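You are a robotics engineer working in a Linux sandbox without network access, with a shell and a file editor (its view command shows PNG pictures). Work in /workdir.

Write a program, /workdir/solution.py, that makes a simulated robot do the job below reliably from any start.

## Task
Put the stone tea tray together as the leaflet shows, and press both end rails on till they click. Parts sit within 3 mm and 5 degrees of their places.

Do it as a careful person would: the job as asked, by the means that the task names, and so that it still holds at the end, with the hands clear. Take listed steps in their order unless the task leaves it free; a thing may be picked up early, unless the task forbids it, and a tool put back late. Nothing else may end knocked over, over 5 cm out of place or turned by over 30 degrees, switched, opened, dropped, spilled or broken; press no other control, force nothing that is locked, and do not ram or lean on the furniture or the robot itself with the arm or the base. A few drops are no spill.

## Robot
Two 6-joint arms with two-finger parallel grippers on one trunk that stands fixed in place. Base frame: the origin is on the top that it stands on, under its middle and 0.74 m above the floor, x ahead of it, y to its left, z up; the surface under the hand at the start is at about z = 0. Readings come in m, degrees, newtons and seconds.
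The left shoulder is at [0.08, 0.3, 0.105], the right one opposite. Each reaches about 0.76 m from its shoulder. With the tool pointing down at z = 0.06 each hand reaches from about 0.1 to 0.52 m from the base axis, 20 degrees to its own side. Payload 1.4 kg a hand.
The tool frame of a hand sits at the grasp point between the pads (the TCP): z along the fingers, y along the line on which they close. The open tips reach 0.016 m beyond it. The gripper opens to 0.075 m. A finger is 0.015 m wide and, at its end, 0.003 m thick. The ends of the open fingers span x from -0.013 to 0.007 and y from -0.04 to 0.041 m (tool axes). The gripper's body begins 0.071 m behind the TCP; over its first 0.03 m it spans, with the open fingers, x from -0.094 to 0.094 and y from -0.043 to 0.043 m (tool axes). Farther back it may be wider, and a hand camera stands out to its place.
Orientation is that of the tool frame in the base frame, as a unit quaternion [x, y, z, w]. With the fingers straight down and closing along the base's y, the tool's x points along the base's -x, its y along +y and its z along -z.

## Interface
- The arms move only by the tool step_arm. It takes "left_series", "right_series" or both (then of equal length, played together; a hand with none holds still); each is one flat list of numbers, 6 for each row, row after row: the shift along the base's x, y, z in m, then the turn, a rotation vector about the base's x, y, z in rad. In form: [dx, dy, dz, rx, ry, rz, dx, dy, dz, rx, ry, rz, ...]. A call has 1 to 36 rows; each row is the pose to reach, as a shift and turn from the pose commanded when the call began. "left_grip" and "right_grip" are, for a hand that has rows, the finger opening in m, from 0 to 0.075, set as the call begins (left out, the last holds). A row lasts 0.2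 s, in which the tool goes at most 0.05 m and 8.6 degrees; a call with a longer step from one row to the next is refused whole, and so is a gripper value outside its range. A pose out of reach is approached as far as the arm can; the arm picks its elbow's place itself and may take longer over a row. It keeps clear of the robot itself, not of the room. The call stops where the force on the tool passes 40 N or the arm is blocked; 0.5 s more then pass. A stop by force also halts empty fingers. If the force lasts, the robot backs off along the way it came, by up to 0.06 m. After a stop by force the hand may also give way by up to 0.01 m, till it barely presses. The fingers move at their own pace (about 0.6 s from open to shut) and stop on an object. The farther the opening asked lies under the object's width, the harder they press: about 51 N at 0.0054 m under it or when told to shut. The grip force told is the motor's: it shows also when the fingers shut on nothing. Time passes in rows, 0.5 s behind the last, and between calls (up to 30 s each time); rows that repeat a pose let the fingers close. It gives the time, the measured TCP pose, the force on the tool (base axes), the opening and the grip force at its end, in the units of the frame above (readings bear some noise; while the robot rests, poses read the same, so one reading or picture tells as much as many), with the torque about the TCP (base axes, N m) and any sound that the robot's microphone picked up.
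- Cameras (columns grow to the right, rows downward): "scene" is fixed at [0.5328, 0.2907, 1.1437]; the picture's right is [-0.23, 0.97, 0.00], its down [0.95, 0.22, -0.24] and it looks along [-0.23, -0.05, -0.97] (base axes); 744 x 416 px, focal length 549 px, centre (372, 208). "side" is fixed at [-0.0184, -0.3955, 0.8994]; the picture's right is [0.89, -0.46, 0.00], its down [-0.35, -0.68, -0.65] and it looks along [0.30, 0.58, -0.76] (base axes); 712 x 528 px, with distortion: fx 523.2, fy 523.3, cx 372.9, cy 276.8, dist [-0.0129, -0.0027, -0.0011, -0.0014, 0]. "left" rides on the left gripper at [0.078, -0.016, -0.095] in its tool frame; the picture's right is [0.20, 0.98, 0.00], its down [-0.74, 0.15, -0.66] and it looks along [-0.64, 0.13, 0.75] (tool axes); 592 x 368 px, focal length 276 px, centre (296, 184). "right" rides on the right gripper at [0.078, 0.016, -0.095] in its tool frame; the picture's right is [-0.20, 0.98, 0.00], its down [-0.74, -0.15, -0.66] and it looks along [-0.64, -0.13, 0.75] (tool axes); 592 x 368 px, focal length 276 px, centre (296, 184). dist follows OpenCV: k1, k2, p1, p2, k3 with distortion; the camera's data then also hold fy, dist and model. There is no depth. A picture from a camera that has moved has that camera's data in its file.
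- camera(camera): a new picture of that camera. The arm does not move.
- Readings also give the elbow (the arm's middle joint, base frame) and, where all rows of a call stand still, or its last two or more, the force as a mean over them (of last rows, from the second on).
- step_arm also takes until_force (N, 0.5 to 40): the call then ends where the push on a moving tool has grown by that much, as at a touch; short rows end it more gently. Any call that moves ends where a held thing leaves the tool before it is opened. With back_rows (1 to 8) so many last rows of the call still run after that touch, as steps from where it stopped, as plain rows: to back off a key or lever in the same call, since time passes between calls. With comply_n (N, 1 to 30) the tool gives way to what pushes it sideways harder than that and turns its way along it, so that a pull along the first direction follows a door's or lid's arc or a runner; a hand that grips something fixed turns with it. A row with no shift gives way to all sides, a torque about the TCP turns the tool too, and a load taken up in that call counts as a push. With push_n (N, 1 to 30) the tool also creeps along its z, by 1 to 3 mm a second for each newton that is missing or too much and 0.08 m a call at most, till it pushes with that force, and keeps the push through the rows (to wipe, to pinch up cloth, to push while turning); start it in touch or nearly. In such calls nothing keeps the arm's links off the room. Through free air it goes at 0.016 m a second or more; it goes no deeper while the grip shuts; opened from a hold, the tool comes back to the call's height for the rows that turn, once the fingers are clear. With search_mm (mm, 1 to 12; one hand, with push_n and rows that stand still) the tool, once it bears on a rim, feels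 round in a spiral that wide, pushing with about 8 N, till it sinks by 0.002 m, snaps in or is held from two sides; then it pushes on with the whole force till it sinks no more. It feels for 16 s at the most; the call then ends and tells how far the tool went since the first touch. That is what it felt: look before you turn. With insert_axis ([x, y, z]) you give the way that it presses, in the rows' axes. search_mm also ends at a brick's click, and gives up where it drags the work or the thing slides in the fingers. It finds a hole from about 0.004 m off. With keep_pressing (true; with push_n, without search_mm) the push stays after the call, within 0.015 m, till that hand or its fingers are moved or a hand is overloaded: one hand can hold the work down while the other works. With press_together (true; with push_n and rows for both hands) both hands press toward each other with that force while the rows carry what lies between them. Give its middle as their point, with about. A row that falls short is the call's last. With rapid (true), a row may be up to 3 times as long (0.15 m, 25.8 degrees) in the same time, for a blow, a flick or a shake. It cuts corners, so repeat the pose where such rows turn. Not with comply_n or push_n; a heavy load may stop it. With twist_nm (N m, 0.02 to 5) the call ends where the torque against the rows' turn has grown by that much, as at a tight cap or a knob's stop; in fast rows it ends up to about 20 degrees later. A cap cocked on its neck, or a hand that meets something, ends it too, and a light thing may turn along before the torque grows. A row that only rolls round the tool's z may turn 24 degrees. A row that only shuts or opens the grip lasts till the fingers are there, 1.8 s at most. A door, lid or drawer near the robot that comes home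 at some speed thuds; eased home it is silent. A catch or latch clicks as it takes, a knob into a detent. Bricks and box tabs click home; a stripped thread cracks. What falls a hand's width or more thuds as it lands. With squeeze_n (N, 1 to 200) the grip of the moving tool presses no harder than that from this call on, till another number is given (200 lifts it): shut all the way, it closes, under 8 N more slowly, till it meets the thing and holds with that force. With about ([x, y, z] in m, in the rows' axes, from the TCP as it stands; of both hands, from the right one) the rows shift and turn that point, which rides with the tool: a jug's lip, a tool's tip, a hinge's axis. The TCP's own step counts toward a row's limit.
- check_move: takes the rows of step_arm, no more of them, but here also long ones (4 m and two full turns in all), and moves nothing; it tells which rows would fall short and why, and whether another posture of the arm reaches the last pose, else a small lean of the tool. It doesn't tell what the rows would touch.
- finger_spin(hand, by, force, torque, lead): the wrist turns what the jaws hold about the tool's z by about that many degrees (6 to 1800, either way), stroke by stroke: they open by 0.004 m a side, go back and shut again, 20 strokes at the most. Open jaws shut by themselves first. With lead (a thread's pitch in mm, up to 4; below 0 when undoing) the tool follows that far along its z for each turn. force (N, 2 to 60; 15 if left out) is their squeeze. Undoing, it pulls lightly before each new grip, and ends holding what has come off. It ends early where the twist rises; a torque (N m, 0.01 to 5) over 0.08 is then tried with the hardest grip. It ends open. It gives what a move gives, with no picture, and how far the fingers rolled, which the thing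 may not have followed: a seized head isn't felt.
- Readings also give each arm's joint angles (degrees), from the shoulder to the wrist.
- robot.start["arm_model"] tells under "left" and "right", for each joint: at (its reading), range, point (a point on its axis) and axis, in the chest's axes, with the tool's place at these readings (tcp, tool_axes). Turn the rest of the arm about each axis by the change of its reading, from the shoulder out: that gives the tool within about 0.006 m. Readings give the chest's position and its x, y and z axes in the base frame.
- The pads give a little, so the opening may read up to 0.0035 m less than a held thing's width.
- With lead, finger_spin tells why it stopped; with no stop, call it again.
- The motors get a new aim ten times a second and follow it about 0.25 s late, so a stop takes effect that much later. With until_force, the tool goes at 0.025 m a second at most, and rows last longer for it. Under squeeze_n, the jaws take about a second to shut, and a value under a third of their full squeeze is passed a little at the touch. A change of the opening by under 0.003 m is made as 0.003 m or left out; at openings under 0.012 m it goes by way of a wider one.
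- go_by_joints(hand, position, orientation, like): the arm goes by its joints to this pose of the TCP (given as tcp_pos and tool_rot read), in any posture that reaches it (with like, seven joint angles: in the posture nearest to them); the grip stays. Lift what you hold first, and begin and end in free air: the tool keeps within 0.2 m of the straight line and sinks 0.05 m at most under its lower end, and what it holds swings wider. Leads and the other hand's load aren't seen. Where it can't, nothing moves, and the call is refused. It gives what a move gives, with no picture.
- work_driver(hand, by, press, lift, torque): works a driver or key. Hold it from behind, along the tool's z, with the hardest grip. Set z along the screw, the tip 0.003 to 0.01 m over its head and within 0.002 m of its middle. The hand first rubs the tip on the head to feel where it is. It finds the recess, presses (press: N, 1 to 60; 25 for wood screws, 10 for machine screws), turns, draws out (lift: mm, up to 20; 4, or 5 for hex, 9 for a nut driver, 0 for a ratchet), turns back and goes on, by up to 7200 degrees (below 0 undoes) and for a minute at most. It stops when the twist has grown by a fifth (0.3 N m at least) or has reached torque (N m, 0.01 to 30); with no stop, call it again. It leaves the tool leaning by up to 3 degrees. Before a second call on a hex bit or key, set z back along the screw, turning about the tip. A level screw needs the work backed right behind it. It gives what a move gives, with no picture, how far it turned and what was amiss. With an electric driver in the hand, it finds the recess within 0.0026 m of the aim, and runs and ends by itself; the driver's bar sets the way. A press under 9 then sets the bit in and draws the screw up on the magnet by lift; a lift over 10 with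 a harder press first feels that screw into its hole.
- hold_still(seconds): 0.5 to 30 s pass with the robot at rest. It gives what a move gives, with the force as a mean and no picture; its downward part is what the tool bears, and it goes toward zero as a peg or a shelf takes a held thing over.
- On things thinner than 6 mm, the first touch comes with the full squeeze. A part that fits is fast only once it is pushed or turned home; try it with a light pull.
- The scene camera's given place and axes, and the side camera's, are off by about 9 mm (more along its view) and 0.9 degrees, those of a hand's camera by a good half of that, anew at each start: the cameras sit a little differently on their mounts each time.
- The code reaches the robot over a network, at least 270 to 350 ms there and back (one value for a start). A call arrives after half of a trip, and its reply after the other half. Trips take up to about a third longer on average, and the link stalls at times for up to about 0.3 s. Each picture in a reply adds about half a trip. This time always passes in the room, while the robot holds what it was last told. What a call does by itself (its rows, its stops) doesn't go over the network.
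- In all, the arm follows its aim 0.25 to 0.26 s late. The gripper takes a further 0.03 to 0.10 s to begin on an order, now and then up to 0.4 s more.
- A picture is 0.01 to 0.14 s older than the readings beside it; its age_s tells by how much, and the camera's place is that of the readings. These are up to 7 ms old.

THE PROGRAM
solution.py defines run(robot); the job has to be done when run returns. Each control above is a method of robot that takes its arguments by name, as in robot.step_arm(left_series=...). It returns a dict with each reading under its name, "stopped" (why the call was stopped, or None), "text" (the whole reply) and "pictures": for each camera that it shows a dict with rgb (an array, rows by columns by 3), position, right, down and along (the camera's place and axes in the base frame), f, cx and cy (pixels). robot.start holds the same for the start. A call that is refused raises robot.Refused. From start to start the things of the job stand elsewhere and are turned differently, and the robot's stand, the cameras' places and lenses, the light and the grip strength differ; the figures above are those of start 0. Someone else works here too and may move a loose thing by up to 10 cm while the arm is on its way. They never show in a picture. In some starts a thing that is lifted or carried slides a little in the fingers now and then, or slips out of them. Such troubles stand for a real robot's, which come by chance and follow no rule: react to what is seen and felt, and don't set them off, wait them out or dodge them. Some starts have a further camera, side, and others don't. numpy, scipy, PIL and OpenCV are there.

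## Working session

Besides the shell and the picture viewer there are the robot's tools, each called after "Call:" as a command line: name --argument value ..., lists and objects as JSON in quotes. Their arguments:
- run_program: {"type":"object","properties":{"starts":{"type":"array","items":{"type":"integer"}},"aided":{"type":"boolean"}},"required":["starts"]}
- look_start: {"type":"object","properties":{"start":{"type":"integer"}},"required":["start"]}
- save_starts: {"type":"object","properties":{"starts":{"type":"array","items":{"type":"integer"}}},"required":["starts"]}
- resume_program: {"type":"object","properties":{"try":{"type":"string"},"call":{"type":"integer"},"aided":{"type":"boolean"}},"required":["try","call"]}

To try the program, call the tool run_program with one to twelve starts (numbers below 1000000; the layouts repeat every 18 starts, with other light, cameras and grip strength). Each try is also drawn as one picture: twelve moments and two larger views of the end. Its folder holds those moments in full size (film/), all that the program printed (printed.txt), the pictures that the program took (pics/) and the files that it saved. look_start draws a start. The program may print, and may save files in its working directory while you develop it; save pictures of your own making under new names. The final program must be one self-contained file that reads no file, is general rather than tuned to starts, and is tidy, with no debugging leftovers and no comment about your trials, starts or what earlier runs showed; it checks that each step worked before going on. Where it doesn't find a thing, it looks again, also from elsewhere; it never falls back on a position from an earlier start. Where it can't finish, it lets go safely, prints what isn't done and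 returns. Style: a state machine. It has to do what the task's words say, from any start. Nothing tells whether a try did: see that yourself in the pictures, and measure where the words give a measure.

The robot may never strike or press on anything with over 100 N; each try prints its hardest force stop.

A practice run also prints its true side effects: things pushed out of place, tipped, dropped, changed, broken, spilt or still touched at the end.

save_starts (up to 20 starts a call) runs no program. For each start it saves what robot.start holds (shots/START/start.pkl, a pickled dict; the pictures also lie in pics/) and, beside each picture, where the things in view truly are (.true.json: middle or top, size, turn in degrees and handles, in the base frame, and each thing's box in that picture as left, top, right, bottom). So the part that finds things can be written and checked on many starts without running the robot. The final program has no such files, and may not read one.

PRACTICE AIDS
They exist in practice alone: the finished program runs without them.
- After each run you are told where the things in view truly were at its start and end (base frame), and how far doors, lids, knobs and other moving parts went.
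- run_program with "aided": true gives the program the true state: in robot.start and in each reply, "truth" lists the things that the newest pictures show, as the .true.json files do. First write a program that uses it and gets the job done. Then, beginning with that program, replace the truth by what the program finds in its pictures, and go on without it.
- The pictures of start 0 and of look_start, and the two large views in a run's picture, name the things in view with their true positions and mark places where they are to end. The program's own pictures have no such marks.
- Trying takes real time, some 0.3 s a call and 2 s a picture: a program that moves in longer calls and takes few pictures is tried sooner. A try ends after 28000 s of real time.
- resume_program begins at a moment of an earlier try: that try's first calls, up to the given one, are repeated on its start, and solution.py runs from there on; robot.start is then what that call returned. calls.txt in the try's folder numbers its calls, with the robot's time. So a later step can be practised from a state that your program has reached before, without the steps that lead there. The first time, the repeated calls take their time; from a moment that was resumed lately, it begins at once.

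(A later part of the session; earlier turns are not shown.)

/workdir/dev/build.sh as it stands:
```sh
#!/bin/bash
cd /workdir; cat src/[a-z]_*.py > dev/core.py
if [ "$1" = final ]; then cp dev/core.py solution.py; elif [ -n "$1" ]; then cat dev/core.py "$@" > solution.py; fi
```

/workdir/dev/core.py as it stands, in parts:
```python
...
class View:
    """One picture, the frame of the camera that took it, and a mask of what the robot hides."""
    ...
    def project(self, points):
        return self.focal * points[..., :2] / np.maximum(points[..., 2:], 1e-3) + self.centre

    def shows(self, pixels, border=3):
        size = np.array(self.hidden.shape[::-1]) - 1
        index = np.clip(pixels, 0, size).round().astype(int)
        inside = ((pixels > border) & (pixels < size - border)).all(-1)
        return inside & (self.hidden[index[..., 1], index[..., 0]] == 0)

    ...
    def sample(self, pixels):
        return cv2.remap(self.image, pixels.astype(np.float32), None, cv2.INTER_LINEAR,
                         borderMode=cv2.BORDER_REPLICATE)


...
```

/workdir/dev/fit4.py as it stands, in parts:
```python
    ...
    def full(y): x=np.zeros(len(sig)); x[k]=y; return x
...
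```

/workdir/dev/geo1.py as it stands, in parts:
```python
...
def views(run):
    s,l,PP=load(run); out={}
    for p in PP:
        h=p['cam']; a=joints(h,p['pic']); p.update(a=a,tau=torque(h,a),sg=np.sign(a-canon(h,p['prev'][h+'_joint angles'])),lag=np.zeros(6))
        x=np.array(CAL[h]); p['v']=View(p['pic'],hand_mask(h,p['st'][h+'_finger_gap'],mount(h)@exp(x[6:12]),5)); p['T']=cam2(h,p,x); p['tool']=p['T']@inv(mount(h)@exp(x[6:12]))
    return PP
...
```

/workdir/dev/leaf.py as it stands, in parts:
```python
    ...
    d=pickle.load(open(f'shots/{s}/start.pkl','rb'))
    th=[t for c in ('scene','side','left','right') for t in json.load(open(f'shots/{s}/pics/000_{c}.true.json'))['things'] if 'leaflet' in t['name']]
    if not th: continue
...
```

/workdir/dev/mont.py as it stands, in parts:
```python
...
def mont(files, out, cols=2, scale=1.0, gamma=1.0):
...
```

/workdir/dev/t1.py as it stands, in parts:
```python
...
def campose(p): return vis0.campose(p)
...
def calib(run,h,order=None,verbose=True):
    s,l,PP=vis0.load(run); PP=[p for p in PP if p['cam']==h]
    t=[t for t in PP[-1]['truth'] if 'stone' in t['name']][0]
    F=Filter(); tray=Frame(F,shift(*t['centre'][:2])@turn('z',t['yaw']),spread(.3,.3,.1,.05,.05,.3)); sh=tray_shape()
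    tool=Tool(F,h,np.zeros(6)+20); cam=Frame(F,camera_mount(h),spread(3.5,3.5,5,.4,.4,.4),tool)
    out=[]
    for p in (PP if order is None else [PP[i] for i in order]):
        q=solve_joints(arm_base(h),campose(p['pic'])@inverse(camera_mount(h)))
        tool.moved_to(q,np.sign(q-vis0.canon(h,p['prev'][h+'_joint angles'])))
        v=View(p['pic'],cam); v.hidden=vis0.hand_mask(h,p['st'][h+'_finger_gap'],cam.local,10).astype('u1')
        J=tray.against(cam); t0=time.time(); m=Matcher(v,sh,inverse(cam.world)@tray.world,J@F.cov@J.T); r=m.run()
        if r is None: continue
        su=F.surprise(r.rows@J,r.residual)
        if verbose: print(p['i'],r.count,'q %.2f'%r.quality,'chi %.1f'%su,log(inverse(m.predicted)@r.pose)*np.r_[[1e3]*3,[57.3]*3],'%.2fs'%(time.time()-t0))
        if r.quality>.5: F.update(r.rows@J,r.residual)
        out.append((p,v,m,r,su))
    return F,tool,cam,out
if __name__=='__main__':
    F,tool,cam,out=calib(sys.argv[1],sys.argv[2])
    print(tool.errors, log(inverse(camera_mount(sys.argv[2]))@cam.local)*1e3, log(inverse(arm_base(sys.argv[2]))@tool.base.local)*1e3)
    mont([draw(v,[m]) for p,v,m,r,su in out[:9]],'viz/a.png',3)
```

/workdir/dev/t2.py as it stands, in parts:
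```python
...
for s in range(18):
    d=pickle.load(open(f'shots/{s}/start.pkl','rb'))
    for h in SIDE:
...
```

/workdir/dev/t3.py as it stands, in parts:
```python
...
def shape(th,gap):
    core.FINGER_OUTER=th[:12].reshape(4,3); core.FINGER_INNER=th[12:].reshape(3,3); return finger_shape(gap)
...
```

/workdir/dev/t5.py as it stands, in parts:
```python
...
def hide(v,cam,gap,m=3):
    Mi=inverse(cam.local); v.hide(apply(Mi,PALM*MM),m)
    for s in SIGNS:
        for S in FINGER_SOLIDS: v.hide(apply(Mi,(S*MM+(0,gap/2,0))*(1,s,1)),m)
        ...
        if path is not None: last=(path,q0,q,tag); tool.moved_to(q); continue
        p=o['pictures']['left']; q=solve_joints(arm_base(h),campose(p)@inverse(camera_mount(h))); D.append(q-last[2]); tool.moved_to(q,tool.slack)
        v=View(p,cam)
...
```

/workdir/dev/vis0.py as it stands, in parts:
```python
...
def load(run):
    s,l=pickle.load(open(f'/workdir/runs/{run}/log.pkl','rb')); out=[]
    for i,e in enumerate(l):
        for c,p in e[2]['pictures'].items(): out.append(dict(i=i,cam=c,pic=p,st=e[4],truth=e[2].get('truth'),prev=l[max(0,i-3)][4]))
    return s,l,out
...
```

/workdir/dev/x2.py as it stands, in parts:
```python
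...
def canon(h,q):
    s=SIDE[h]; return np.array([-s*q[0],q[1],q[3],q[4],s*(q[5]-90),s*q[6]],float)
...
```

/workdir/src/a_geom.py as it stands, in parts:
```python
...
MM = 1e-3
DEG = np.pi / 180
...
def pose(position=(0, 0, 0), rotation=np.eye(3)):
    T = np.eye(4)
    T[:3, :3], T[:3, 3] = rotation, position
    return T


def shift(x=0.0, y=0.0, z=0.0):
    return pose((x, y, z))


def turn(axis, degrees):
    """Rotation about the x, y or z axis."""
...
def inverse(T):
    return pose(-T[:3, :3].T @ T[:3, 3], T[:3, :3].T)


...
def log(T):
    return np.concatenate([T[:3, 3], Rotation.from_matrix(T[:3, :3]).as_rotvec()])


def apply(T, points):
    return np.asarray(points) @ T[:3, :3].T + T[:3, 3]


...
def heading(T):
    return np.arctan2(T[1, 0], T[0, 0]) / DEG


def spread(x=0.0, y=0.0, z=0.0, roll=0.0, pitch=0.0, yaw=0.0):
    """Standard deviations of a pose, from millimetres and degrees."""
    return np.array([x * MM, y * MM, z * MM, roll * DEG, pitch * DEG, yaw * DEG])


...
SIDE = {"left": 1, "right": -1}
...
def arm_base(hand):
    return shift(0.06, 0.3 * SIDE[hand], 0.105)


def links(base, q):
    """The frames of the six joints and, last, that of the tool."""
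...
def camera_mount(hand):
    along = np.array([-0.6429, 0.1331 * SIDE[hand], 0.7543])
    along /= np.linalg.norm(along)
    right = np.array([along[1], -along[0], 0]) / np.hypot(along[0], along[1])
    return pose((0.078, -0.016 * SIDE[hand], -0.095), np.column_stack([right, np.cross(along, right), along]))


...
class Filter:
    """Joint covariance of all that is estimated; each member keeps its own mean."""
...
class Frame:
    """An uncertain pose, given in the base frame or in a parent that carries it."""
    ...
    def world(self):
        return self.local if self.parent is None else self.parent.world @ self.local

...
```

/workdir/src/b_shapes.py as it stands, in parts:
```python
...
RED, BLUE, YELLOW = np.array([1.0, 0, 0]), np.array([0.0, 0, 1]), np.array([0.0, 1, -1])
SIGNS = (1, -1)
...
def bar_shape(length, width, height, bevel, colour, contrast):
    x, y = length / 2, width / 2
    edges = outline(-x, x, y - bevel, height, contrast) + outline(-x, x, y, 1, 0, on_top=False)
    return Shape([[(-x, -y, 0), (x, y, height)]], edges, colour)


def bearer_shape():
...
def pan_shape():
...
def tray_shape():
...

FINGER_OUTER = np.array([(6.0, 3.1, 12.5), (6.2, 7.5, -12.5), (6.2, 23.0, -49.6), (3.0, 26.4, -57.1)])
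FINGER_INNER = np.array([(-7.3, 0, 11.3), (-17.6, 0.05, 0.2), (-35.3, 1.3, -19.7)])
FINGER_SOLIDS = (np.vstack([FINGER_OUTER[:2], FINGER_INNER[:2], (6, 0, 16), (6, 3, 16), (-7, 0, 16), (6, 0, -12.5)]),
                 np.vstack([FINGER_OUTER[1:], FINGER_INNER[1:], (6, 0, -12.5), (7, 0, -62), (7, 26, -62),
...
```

```bash
cd /workdir; python3 - <<'E'
s=open('src/a_geom.py').read()
s=s.replace("-0.016 * SIDE[hand], -0.095)","-0.016 * SIDE[hand], -0.0945)")
open('src/a_geom.py','w').write(s)
s=open('src/b_shapes.py').read()
s=s.replace("[(6.0, 3.1, 12.5), (6.2, 7.5, -12.5), (6.2, 23.0, -49.6), (3.0, 26.4, -57.1)]","[(6.0, 3.1, 13.0), (6.2, 7.5, -12.0), (6.2, 23.0, -49.1), (3.0, 26.4, -56.6)]").replace("[(-7.3, 0, 11.3), (-17.6, 0.05, 0.2), (-35.3, 1.3, -19.7)]","[(-7.3, 0, 11.8), (-17.6, 0.05, 0.7), (-35.3, 1.3, -19.2)]").replace("(6, 0, -12.5)","(6, 0, -12)")
s+='''

Kind = namedtuple("Kind", "name shape count rest")
TRAY = Kind("stone tray", tray_shape(), 1, 0)
PAN = Kind("drip pan", pan_shape(), 1, 0)
BEARER = Kind("bearer", bearer_shape(), 2, 0)
PALE_SLAT = Kind("pale slat", bar_shape(240, 13, 13, 0, YELLOW, 1), 5, 0)
DARK_SLAT = Kind("dark slat", bar_shape(240, 13, 13, 0.15, RED, -1), 2, 0)
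RAIL = Kind("end rail", bar_shape(204, 30, 12, 0.35, RED, -1), 2, 13 * MM)
BLOCK = Kind("rail block", bar_shape(110, 40, 14, 0, YELLOW, 1), 2, 0)
'''
open('src/b_shapes.py','w').write(s)
E
cat > src/d_survey.py <<'E'


# ---------------------------------------------------------------- finding things on the table

Sighting = namedtuple("Sighting", "kind pose score")
Plate = namedtuple("Plate", "image seen")
PLATE_ORIGIN, PLATE_STEP, PLATE_SIZE = np.array([-0.06, -0.95]), 2.5 * MM, (350, 760)


def plate_points():
    return PLATE_ORIGIN + PLATE_STEP * np.stack(np.meshgrid(*map(np.arange, PLATE_SIZE), indexing="ij"), -1)


def flatten(views, height):
    """The level plane at a height, as a camera's views show it where the robot leaves it free."""
    points = np.concatenate([plate_points(), np.full((*PLATE_SIZE, 1), height)], -1)
    total, count = np.zeros((*PLATE_SIZE, 3), np.float32), np.zeros(PLATE_SIZE, np.float32)
    for view in views:
        local = apply(inverse(view.camera.world), points)
        pixels = view.project(local)
        seen = view.shows(pixels, 1) & (local[..., 2] > 0.05)
        total += view.sample(pixels) * seen[..., None]
        count += seen
    return Plate(total / np.maximum(count, 1)[..., None], count > 0)


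def strip(x0, x1, y, count):
    return np.column_stack([np.linspace(x0, x1, count), np.full(count, y)]) * MM


def ring(x, y, count):
    """Points round a rectangle, leaving out its corners."""
    along, across = (strip(20 - a, a - 20, b, count) for a, b in ((x, y), (y, x)))
    return np.vstack([along, -along, across[:, ::-1], -across[:, ::-1]])


class Overview:
    """Colour cues in the views of one camera, and templates that find the things in them."""

    def __init__(self, views):
        self.low, self.high = flatten(views, 0.012), flatten(views, 0.05)
        self.eye = views[0].camera.world[:3, 3]
        x, y = plate_points().transpose(2, 0, 1)
        ahead = self.low.seen & (x > 0.05) & (x < 0.5) & (np.abs(y) < 0.45)
        colours = self.low.image[ahead][::7] + 1
        hue = np.log(colours[:, 0] / colours[:, 1])
        crowd = [(np.abs(hue - h) < 0.06).sum() for h in hue[::20]]
        self.table_colour = np.median(colours[np.abs(hue - hue[::20][np.argmax(crowd)]) < 0.06], axis=0)
        self.cues = {**self.colour_cues(self.low), **{"high " + k: v for k, v in self.colour_cues(self.high).items()}}
        table = (self.cues["table"] > 0.6).astype(np.uint8)
        table = cv2.morphologyEx(table, cv2.MORPH_OPEN, np.ones((7, 7)))
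        self.top = np.zeros(PLATE_SIZE, np.uint8)
        cv2.fillConvexPoly(self.top, cv2.convexHull(cv2.findNonZero(table)), 1)
        self.open = cv2.erode(self.top, np.ones((3, 3))).astype(np.float32)

    def colour_cues(self, plate):
        red, green, blue = ((plate.image + 1) / self.table_colour).transpose(2, 0, 1)
        hue = np.log(green / red)
        cues = {"table": ((0.17 - hue) / 0.07).clip(0, 1) * ((red - 0.3) / 0.15).clip(0, 1),
                "pale": np.minimum(green - 1, 2.5 * (green - blue)).clip(-0.05, 0.6),
                "dark": (0.6 * (1 - red) + hue.clip(-0.1, 0.25)) - 1.5 * (green - 1.1).clip(0),
                "stone": ((hue - 0.12) / 0.12).clip(0, 1) * ((0.85 - red) / 0.15).clip(0, 1),
                "white": ((np.minimum(green, blue) - 0.9) / 0.4).clip(0, 1) * ((hue - 0.12) / 0.12).clip(0, 1)
                * ((blue / green - 0.85) / 0.1).clip(0, 1)}
        return {name: np.where(plate.seen, cue, np.nan).astype(np.float32) for name, cue in cues.items()}

    @staticmethod
    def cells(places, points):
        """Plate coordinates of template points, for rows of x, y and heading."""
        cos, sin = np.cos(places[:, 2:] * DEG), np.sin(places[:, 2:] * DEG)
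        x = places[:, :1] + cos * points[:, 0] - sin * points[:, 1] - PLATE_ORIGIN[0]
        y = places[:, 1:2] + sin * points[:, 0] + cos * points[:, 1] - PLATE_ORIGIN[1]
        return (y / PLATE_STEP).astype(np.float32), (x / PLATE_STEP).astype(np.float32)

    def read(self, cue, places, points):
        image = self.cues[cue] if isinstance(cue, str) else cue
        return cv2.remap(image, *self.cells(places, points), cv2.INTER_LINEAR,
                         borderMode=cv2.BORDER_CONSTANT, borderValue=np.nan)

    def share(self, cue, places, points, unseen=0.4):
        return np.nan_to_num(self.read(cue, places, points), nan=unseen).mean(1)

    def bar_score(self, places, cue, length, width, level):
        """How well a bar stands out from both its flanks along its length, and not beyond."""
        half = length / 2
        stations = np.concatenate([np.linspace(5 - half, half - 5, 16), *(s * (half + np.array([6, 13, 22])) for s in SIGNS)])
        lines = [self.read(cue, places, np.column_stack([stations, np.full(22, y)]) * MM)
                 for y in (5.5 - width / 2, width / 2 - 5.5, -width / 2 - 6, width / 2 + 6)]
        ridge = np.tanh((np.minimum(lines[0], lines[1]) - np.fmax(lines[2], lines[3])) / level)
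        ridge = np.nan_to_num(ridge.clip(-0.2) * self.read(self.open, places, np.column_stack([stations, np.zeros(22)]) * MM), nan=0.3)
        return 0.8 * ridge[:, :16].mean(1) + 0.2 * ridge[:, [0, 15]].mean(1) - 0.5 * ridge[:, 16:].clip(0).mean(1)

    def score(self, kind, places):
        if kind is TRAY:
            return (self.share("high stone", places, ring(128, 95, 8)) + 0.3 * self.share("high stone", places, ring(132, 99, 8))
                    - 0.3 * self.share("high stone", places, ring(141, 108, 8)) - 0.7 * self.share("high stone", places, ring(165, 132, 8)))
        if kind is PAN:
            floor = self.share("white", places, np.vstack([ring(95, 62, 6), ring(55, 30, 3)]))
            return (floor - self.share("table", places, ring(112, 79, 8)) - 0.7 * self.share("white", places, ring(126, 93, 8))
                    - 0.4 * self.share("white", places, strip(-18, 18, 0, 5)) + 0.3 * self.share("table", places, ring(126, 93, 8)))
        length, width = (kind.shape.high - kind.shape.low)[:2] / MM
        return self.bar_score(places, *(("pale", length, width, 0.15) if kind.shape.colour is YELLOW else ("dark", length, width, 0.1)))

    def leaflet_score(self, places):
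        """The leaflet's white foot, with no white before it or beyond its ends."""
        foot = self.share("white", places, np.vstack([strip(-200, 200, y, 14)[:, ::-1] for y in (4, 9)]))
        before = self.share("white", places, np.vstack([strip(-200, 200, y, 14)[:, ::-1] for y in (-6, -14)]))
        beside = self.share("white", places, np.vstack([strip(220, 250, 6, 3)[:, ::-1] * (1, s) for s in SIGNS]))
        facing = np.cos((places[:, 2] - np.arctan2(places[:, 1], places[:, 0] + 0.5) / DEG) * DEG) > 0.7
        return (foot - before - 0.3 * beside) * facing

    def best_places(self, score, seeds, spacing, angles, count):
        """Local maxima of a template's score, from starting points on a grid."""
        centres = plate_points()[::spacing, ::spacing][seeds[::spacing, ::spacing]]
        if not len(centres):
            return []
        rough = np.array([score(np.column_stack([centres, np.full(len(centres), a)])) for a in angles])
        places, values = np.column_stack([centres, angles[rough.argmax(0)]]), rough.max(0)
        random, found = np.random.default_rng(0), []
        while len(found) < count and values.max() > 0.1:
            place = start = places[values.argmax()]
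            for scale in (2, 1, 0.5, 0.3):
                steps = random.normal(size=(300, 3)) * (5 * MM, 2 * MM, 1) * scale
                steps[:, :2] = steps[:, :2] @ turn("z", place[2])[:2, :2].T
                tries = np.vstack([place, place + steps])
                place = tries[score(tries).argmax()]
            found.append((score(place[None])[0], place))
            offsets = (places[:, :2] - start[:2]) @ turn("z", place[2])[:2, :2]
            values[(np.abs(offsets) < (0.06, 0.012)).all(1)] = 0
        return sorted(found, key=lambda entry: -entry[0])

    def claim(self, T, low, high, margin):
        """Takes the patch that a thing covers out of the search for others."""
        corners = apply(T, list(itertools.product(*zip(low - margin, high + margin))))
        corners = self.eye + (corners - self.eye) * ((0.012 - self.eye[2]) / (corners[:, 2] - self.eye[2]))[:, None]
        cells = ((corners[:, :2] - PLATE_ORIGIN) / PLATE_STEP).round().astype(np.int32)
        cv2.fillConvexPoly(self.open, cv2.convexHull(np.ascontiguousarray(cells[:, ::-1])), 0)

    def sighting(self, kind, value, place):
        """Moves a find from the plane that it was made in to the height of the thing's top."""
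        plane, top = (0.05, 0.054) if kind is TRAY else (0.012, kind.rest + kind.shape.high[2] - 3 * MM)
        centre = self.eye[:2] + (place[:2] - self.eye[:2]) * (top - self.eye[2]) / (plane - self.eye[2])
        return Sighting(kind, shift(*centre, kind.rest) @ turn("z", place[2]), value)

    def find_leaflet(self):
        seeds = (self.cues["white"] > 0.5) & (cv2.dilate(self.top, np.ones((9, 9))) > 0) & (plate_points()[..., 0] > 0.3)
        for value, place in self.best_places(self.leaflet_score, seeds, 3, np.arange(-60.0, 61, 3), 3)[:1]:
            if value > 0.45:
                T = shift(*place[:2]) @ turn("z", place[2])
                self.claim(T, np.array([0, -0.21, 0]), np.array([0.3, 0.21, 0.02]), 0.01)
                return T
        return None

    def find(self, kinds, limit, counts):
        """The best places for things of these kinds, none of them on the patch of another."""
        finds = []
        for kind in kinds:
            seeds, spacing, step = self.open > 0, 4, 6.0
            if kind not in (TRAY, PAN):
                cue = np.nan_to_num(self.cues["pale" if kind.shape.colour is YELLOW else "dark"])
                seeds, spacing, step = seeds & (cv2.GaussianBlur(cue, (0, 0), 1) > 0.05), 2, 3.0
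            finds += [(value, place, kind) for value, place in self.best_places(
                lambda places: self.score(kind, places), seeds, spacing, np.arange(0, 180, step), 2 * counts[kind.name] + 2)]
        sightings = []
        for value, place, kind in sorted(finds, key=lambda entry: -entry[0]):
            free = self.share(self.open, place[None], strip(-50, 50, 0, 9), 0)[0]
            if value > limit and free > 0.6 and sum(s.kind is kind for s in sightings) < counts[kind.name]:
                sightings.append(self.sighting(kind, value, place))
                self.claim(sightings[-1].pose, kind.shape.low, kind.shape.high, 3 * MM)
        return sightings
E
dev/build.sh; cat > dev/t6.py <<'E'
from t1 import *
import json
def hide_arm(v,h,q):
    fr=links(arm_base(h),q); Ci=inverse(v.camera.world); cube=np.array(list(itertools.product(SIGNS,repeat=3)))
    P=[fr[0,:3,3]*(1,1,0),*fr[1:5,:3,3]]
    for a,b,r in zip(P,P[1:],(.04,.045,.055,.045)): v.hide(apply(Ci,np.vstack([a+cube*r,b+cube*r])),2)
    v.hide(apply(Ci@fr[6],list(itertools.product((-.09,.015),(-.065,.065),(-.17,.016)))),2)
    v.hide(apply(Ci@fr[6],list(itertools.product((0,.11),(-.035,.035),(-.17,-.08)))),2)
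KINDS=(TRAY,PAN,BEARER,PALE_SLAT,DARK_SLAT,RAIL,BLOCK)
def detect(views):
    o=Overview(views); cnt={k.name:k.count for k in KINDS}; lf=o.find_leaflet()
    S=o.find([TRAY],.3,cnt)+o.find([PAN],.3,cnt)+o.find([BEARER,PALE_SLAT],.3,cnt)+o.find([RAIL,DARK_SLAT],.25,cnt)+o.find([BLOCK],.5,cnt)
    return o,lf,S
def show(o,lf,S):
    im=np.ascontiguousarray((255*(o.low.image[...,::-1].clip(0,255)/255)**.7).astype('u1'))
    def px(P): return np.ascontiguousarray(((P[:,:2]-PLATE_ORIGIN)/PLATE_STEP)[:,::-1].round().astype(np.int32))
    for s in S:
        l,h=s.kind.shape.low-.004,s.kind.shape.high+.004; P=px(apply(s.pose,[(l[0],l[1],0),(h[0],l[1],0),(h[0],h[1],0),(l[0],h[1],0)]))
        cv2.polylines(im,[P],True,[(255,255,0),(255,0,255),(0,0,255),(0,255,0),(255,0,0),(0,255,255),(255,255,255)][[k.name for k in KINDS].index(s.kind.name)],1)
    if lf is not None: cv2.polylines(im,[px(apply(lf,[(0,-.21,0),(0,.21,0)]))],False,(0,255,0),1)
    return im[20:300,70:730][::-1,::-1]
if __name__=='__main__':
  ims=[]
  for a in sys.argv[2:]:
    s=int(a); d=pickle.load(open(f'shots/{s}/start.pkl','rb')); F=Filter(); cn=sys.argv[1]; cam=Frame(F,campose(d['pictures'][cn]),spread()); v=View(d['pictures'][cn],cam)
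    for h in SIDE: hide_arm(v,h,vis0.canon(h,d[h+'_joint angles']))
    t0=time.time(); o,lf,S=detect([v]); t0=time.time()-t0
    tr=[t for c in ('scene','side','left','right') for t in json.load(open(f'shots/{s}/pics/000_{c}.true.json'))['things']]; txt=''
    for k in KINDS:
        txt+=' '+k.name[:4]+':'
        for x in S:
            if x.kind is k:
                e=min([np.linalg.norm(x.pose[:2,3]-t['centre'][:2]) for t in tr if k.name.split()[-1] in t['name'].split()[-1] and ('slat' not in k.name or k.name==t['name'])]+[1])
                txt+=' %d'%(x.score*100)+('!%d'%(e*1e3) if e>.03 else '')
    print(s,'%.1fs'%t0,lf is not None,txt); ims.append(show(o,lf,S))
  mont(ims[:15],'viz/a.png',3)
E
python3 dev/t6.py scene $(seq 0 35)
```

```text
0 2.1s True  ston: 70 drip: 118 bear: 99 99 pale: 99 99 99 99 99 dark: 96 94 end : 59!45 48!360 rail:
1 2.2s True  ston: 74 drip: 73 bear: 99 99 pale: 99 99 99 99 99 dark: 89 64!101 end : 79 78!192 rail:
2 2.6s False  ston: 74 drip: 122 bear: 99 98 pale: 99 99 99 99 99 dark: 95 75 end : 99!160 90 rail:
3 2.9s False  ston: 66 drip: 121 bear: 99 98 pale: 99 99 99 99 74 dark: 91 86 end : 95!259 86!243 rail: 98 50!418
4 2.4s True  ston: 88 drip: 52 bear: 99 99 pale: 99 99 99 dark: 93 61!939 end : 98!381 57 rail: 99
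5 2.5s False  ston: 92 drip: 49!410 bear: 94 91 pale: 99 99 99 97 60 dark: 94 69!758 end : 79 55 rail:
6 2.7s True  ston: 129 drip: 130 bear: 97 81!582 pale: 67 67 64 dark: 59!385 58 end : 85 47!254 rail:
7 2.1s True  ston: 124 drip: 45 bear: pale: 99 99 99 99 99 dark: 92 63 end : 86!390 84 rail:
8 2.4s False  ston: 84 drip: 64 bear: 99 99 pale: 99 99 99 98 96 dark: 89 78!325 end : 98!216 87 rail:
9 2.3s False  ston: 74 drip: 76 bear: 99 98 pale: 99 99 99 99 78 dark: 95!127 94 end : 92!193 83 rail: 54!419
10 2.0s True  ston: 85 drip: 55 bear: 99 99 pale: 99 99 99 98 dark: 94 93 end : 99!235 92 rail:
11 2.1s True  ston: 100!31 drip: bear: 99!39 99!39 pale: 99 99 99!30 97!32 64 dark: 62!454 57!887 end : 97!390 64!421 rail:
12 2.5s True  ston: 87 drip: 48!1000 bear: 99 99 pale: 99 99 99 99 dark: 94 90 end : 99!385 54 rail: 99
13 3.3s False  ston: 72!39 drip: 109!47 bear: 99!49 99!847 pale: 99!41 99!42 99 99!41 76!695 dark: 90!41 87!41 end : 90!41 81!270 rail: 80!899
14 2.0s True  ston: 108 drip: 35!363 bear: 99 99 pale: 99 99 99 71 dark: 93!634 92 end : 82!196 67 rail:
15 2.0s True  ston: 83 drip: 108 bear: 99 99 pale: 99 99 99 94 60!30 dark: 97 93 end : 74!278 72!345 rail:
16 2.7s True  ston: 74 drip: 56!1000 bear: 99 97!616 pale: 99 99 99 93 71!566 dark: 88 81!675 end : 55!722 43!976 rail: 91
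17 2.2s False  ston: 75 drip: 74 bear: 99 99 pale: 99 99 99 98 dark: 95 93 end : 91 86!183 rail:
18 2.2s False  ston: 73 drip: 107 bear: 99 99 pale: 99!30 99 98 98!30 dark: 96 85!30 end : 83 56 rail:
19 3.1s True  ston: 74 drip: 44!1000 bear: 99 99 pale: 99 99 99 98 95 dark: 91 82!653 end : 90 82!193 rail: 56!1000
20 2.3s False  ston: 69 drip: 130 bear: 99 99!31 pale: 99 99 99 99 99 dark: 90 85 end : 99!157 99!175 rail: 50!536
21 2.3s False  ston: 84 drip: 52!390 bear: 99 99 pale: 99 99 99 97 70!52 dark: 95 91 end : 99!268 99!290 rail: 99
22 2.2s True  ston: 122 drip: bear: 99 99 pale: 99 99 99 dark: 95!31 58!144 end : 89 84!314 rail: 99
23 3.5s True  ston: 81 drip: 72 bear: 99 97 pale: 99 99 99 92 68 dark: 96 78!305 end : 61!345 53!349 rail:
24 2.2s True  ston: 129!44 drip: 130!47 bear: 99!49 86!48 pale: 64!45 60!43 57!40 57!44 dark: 83!112 48!878 end : 90!41 68!198 rail:
25 3.4s True  ston: 123 drip: 120 bear: 99 98!687 pale: 99 99 99 98 68!569 dark: 95 93!299 end : 84!377 65!948 rail: 50!1000
26 4.1s False  ston: 68 drip: 121 bear: 99 99 pale: 99 99 99 99!30 97!30 dark: 82 66!550 end : 94 79!209 rail: 81!926
27 2.1s False  ston: 77 drip: 70 bear: 98 95 pale: 99 99 99 99 77 dark: 91!113 89 end : 90 63!166 rail: 50!532
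28 3.8s True  ston: 88 drip: 68 bear: 99!31 99 pale: 99 99 98 97 57 dark: 97!400 92 end : 87!268 82 rail:
29 3.0s True  ston: 73!54 drip: 97 bear: 99 99 pale: 99 99 99 95 dark: 81!308 73!386 end : 90!402 79!433 rail: 50!811
30 3.2s False  ston: 81 drip: 91 bear: 99 99 pale: 99 99 99 97 dark: 92 87 end : 83!365 76!455 rail: 98
31 2.0s True  ston: 106 drip: 32!319 bear: 99 98!809 pale: 99 99 99 63!83 dark: 94 88 end : 98!217 81!248 rail:
32 2.4s True  ston: 111 drip: 44!1000 bear: 98 pale: 99 98 97 60 dark: 96 91 end : 99!238 53 rail:
33 2.1s True  ston: 91 drip: 45!1000 bear: 99!629 99 pale: 99 99 74 57 57!532 dark: 93 86 end : 79 76!248 rail:
34 2.8s True  ston: 68 drip: 126 bear: 99 98 pale: 99 99 99 99 99 dark: 92 78!428 end : 70!418 64!731 rail: 99
35 2.7s False  ston: 76!31 drip: 130 bear: 99!32 99!33 pale: 99 99 99 99 92 dark: 95 94 end : 93!151 72!310 rail:
```

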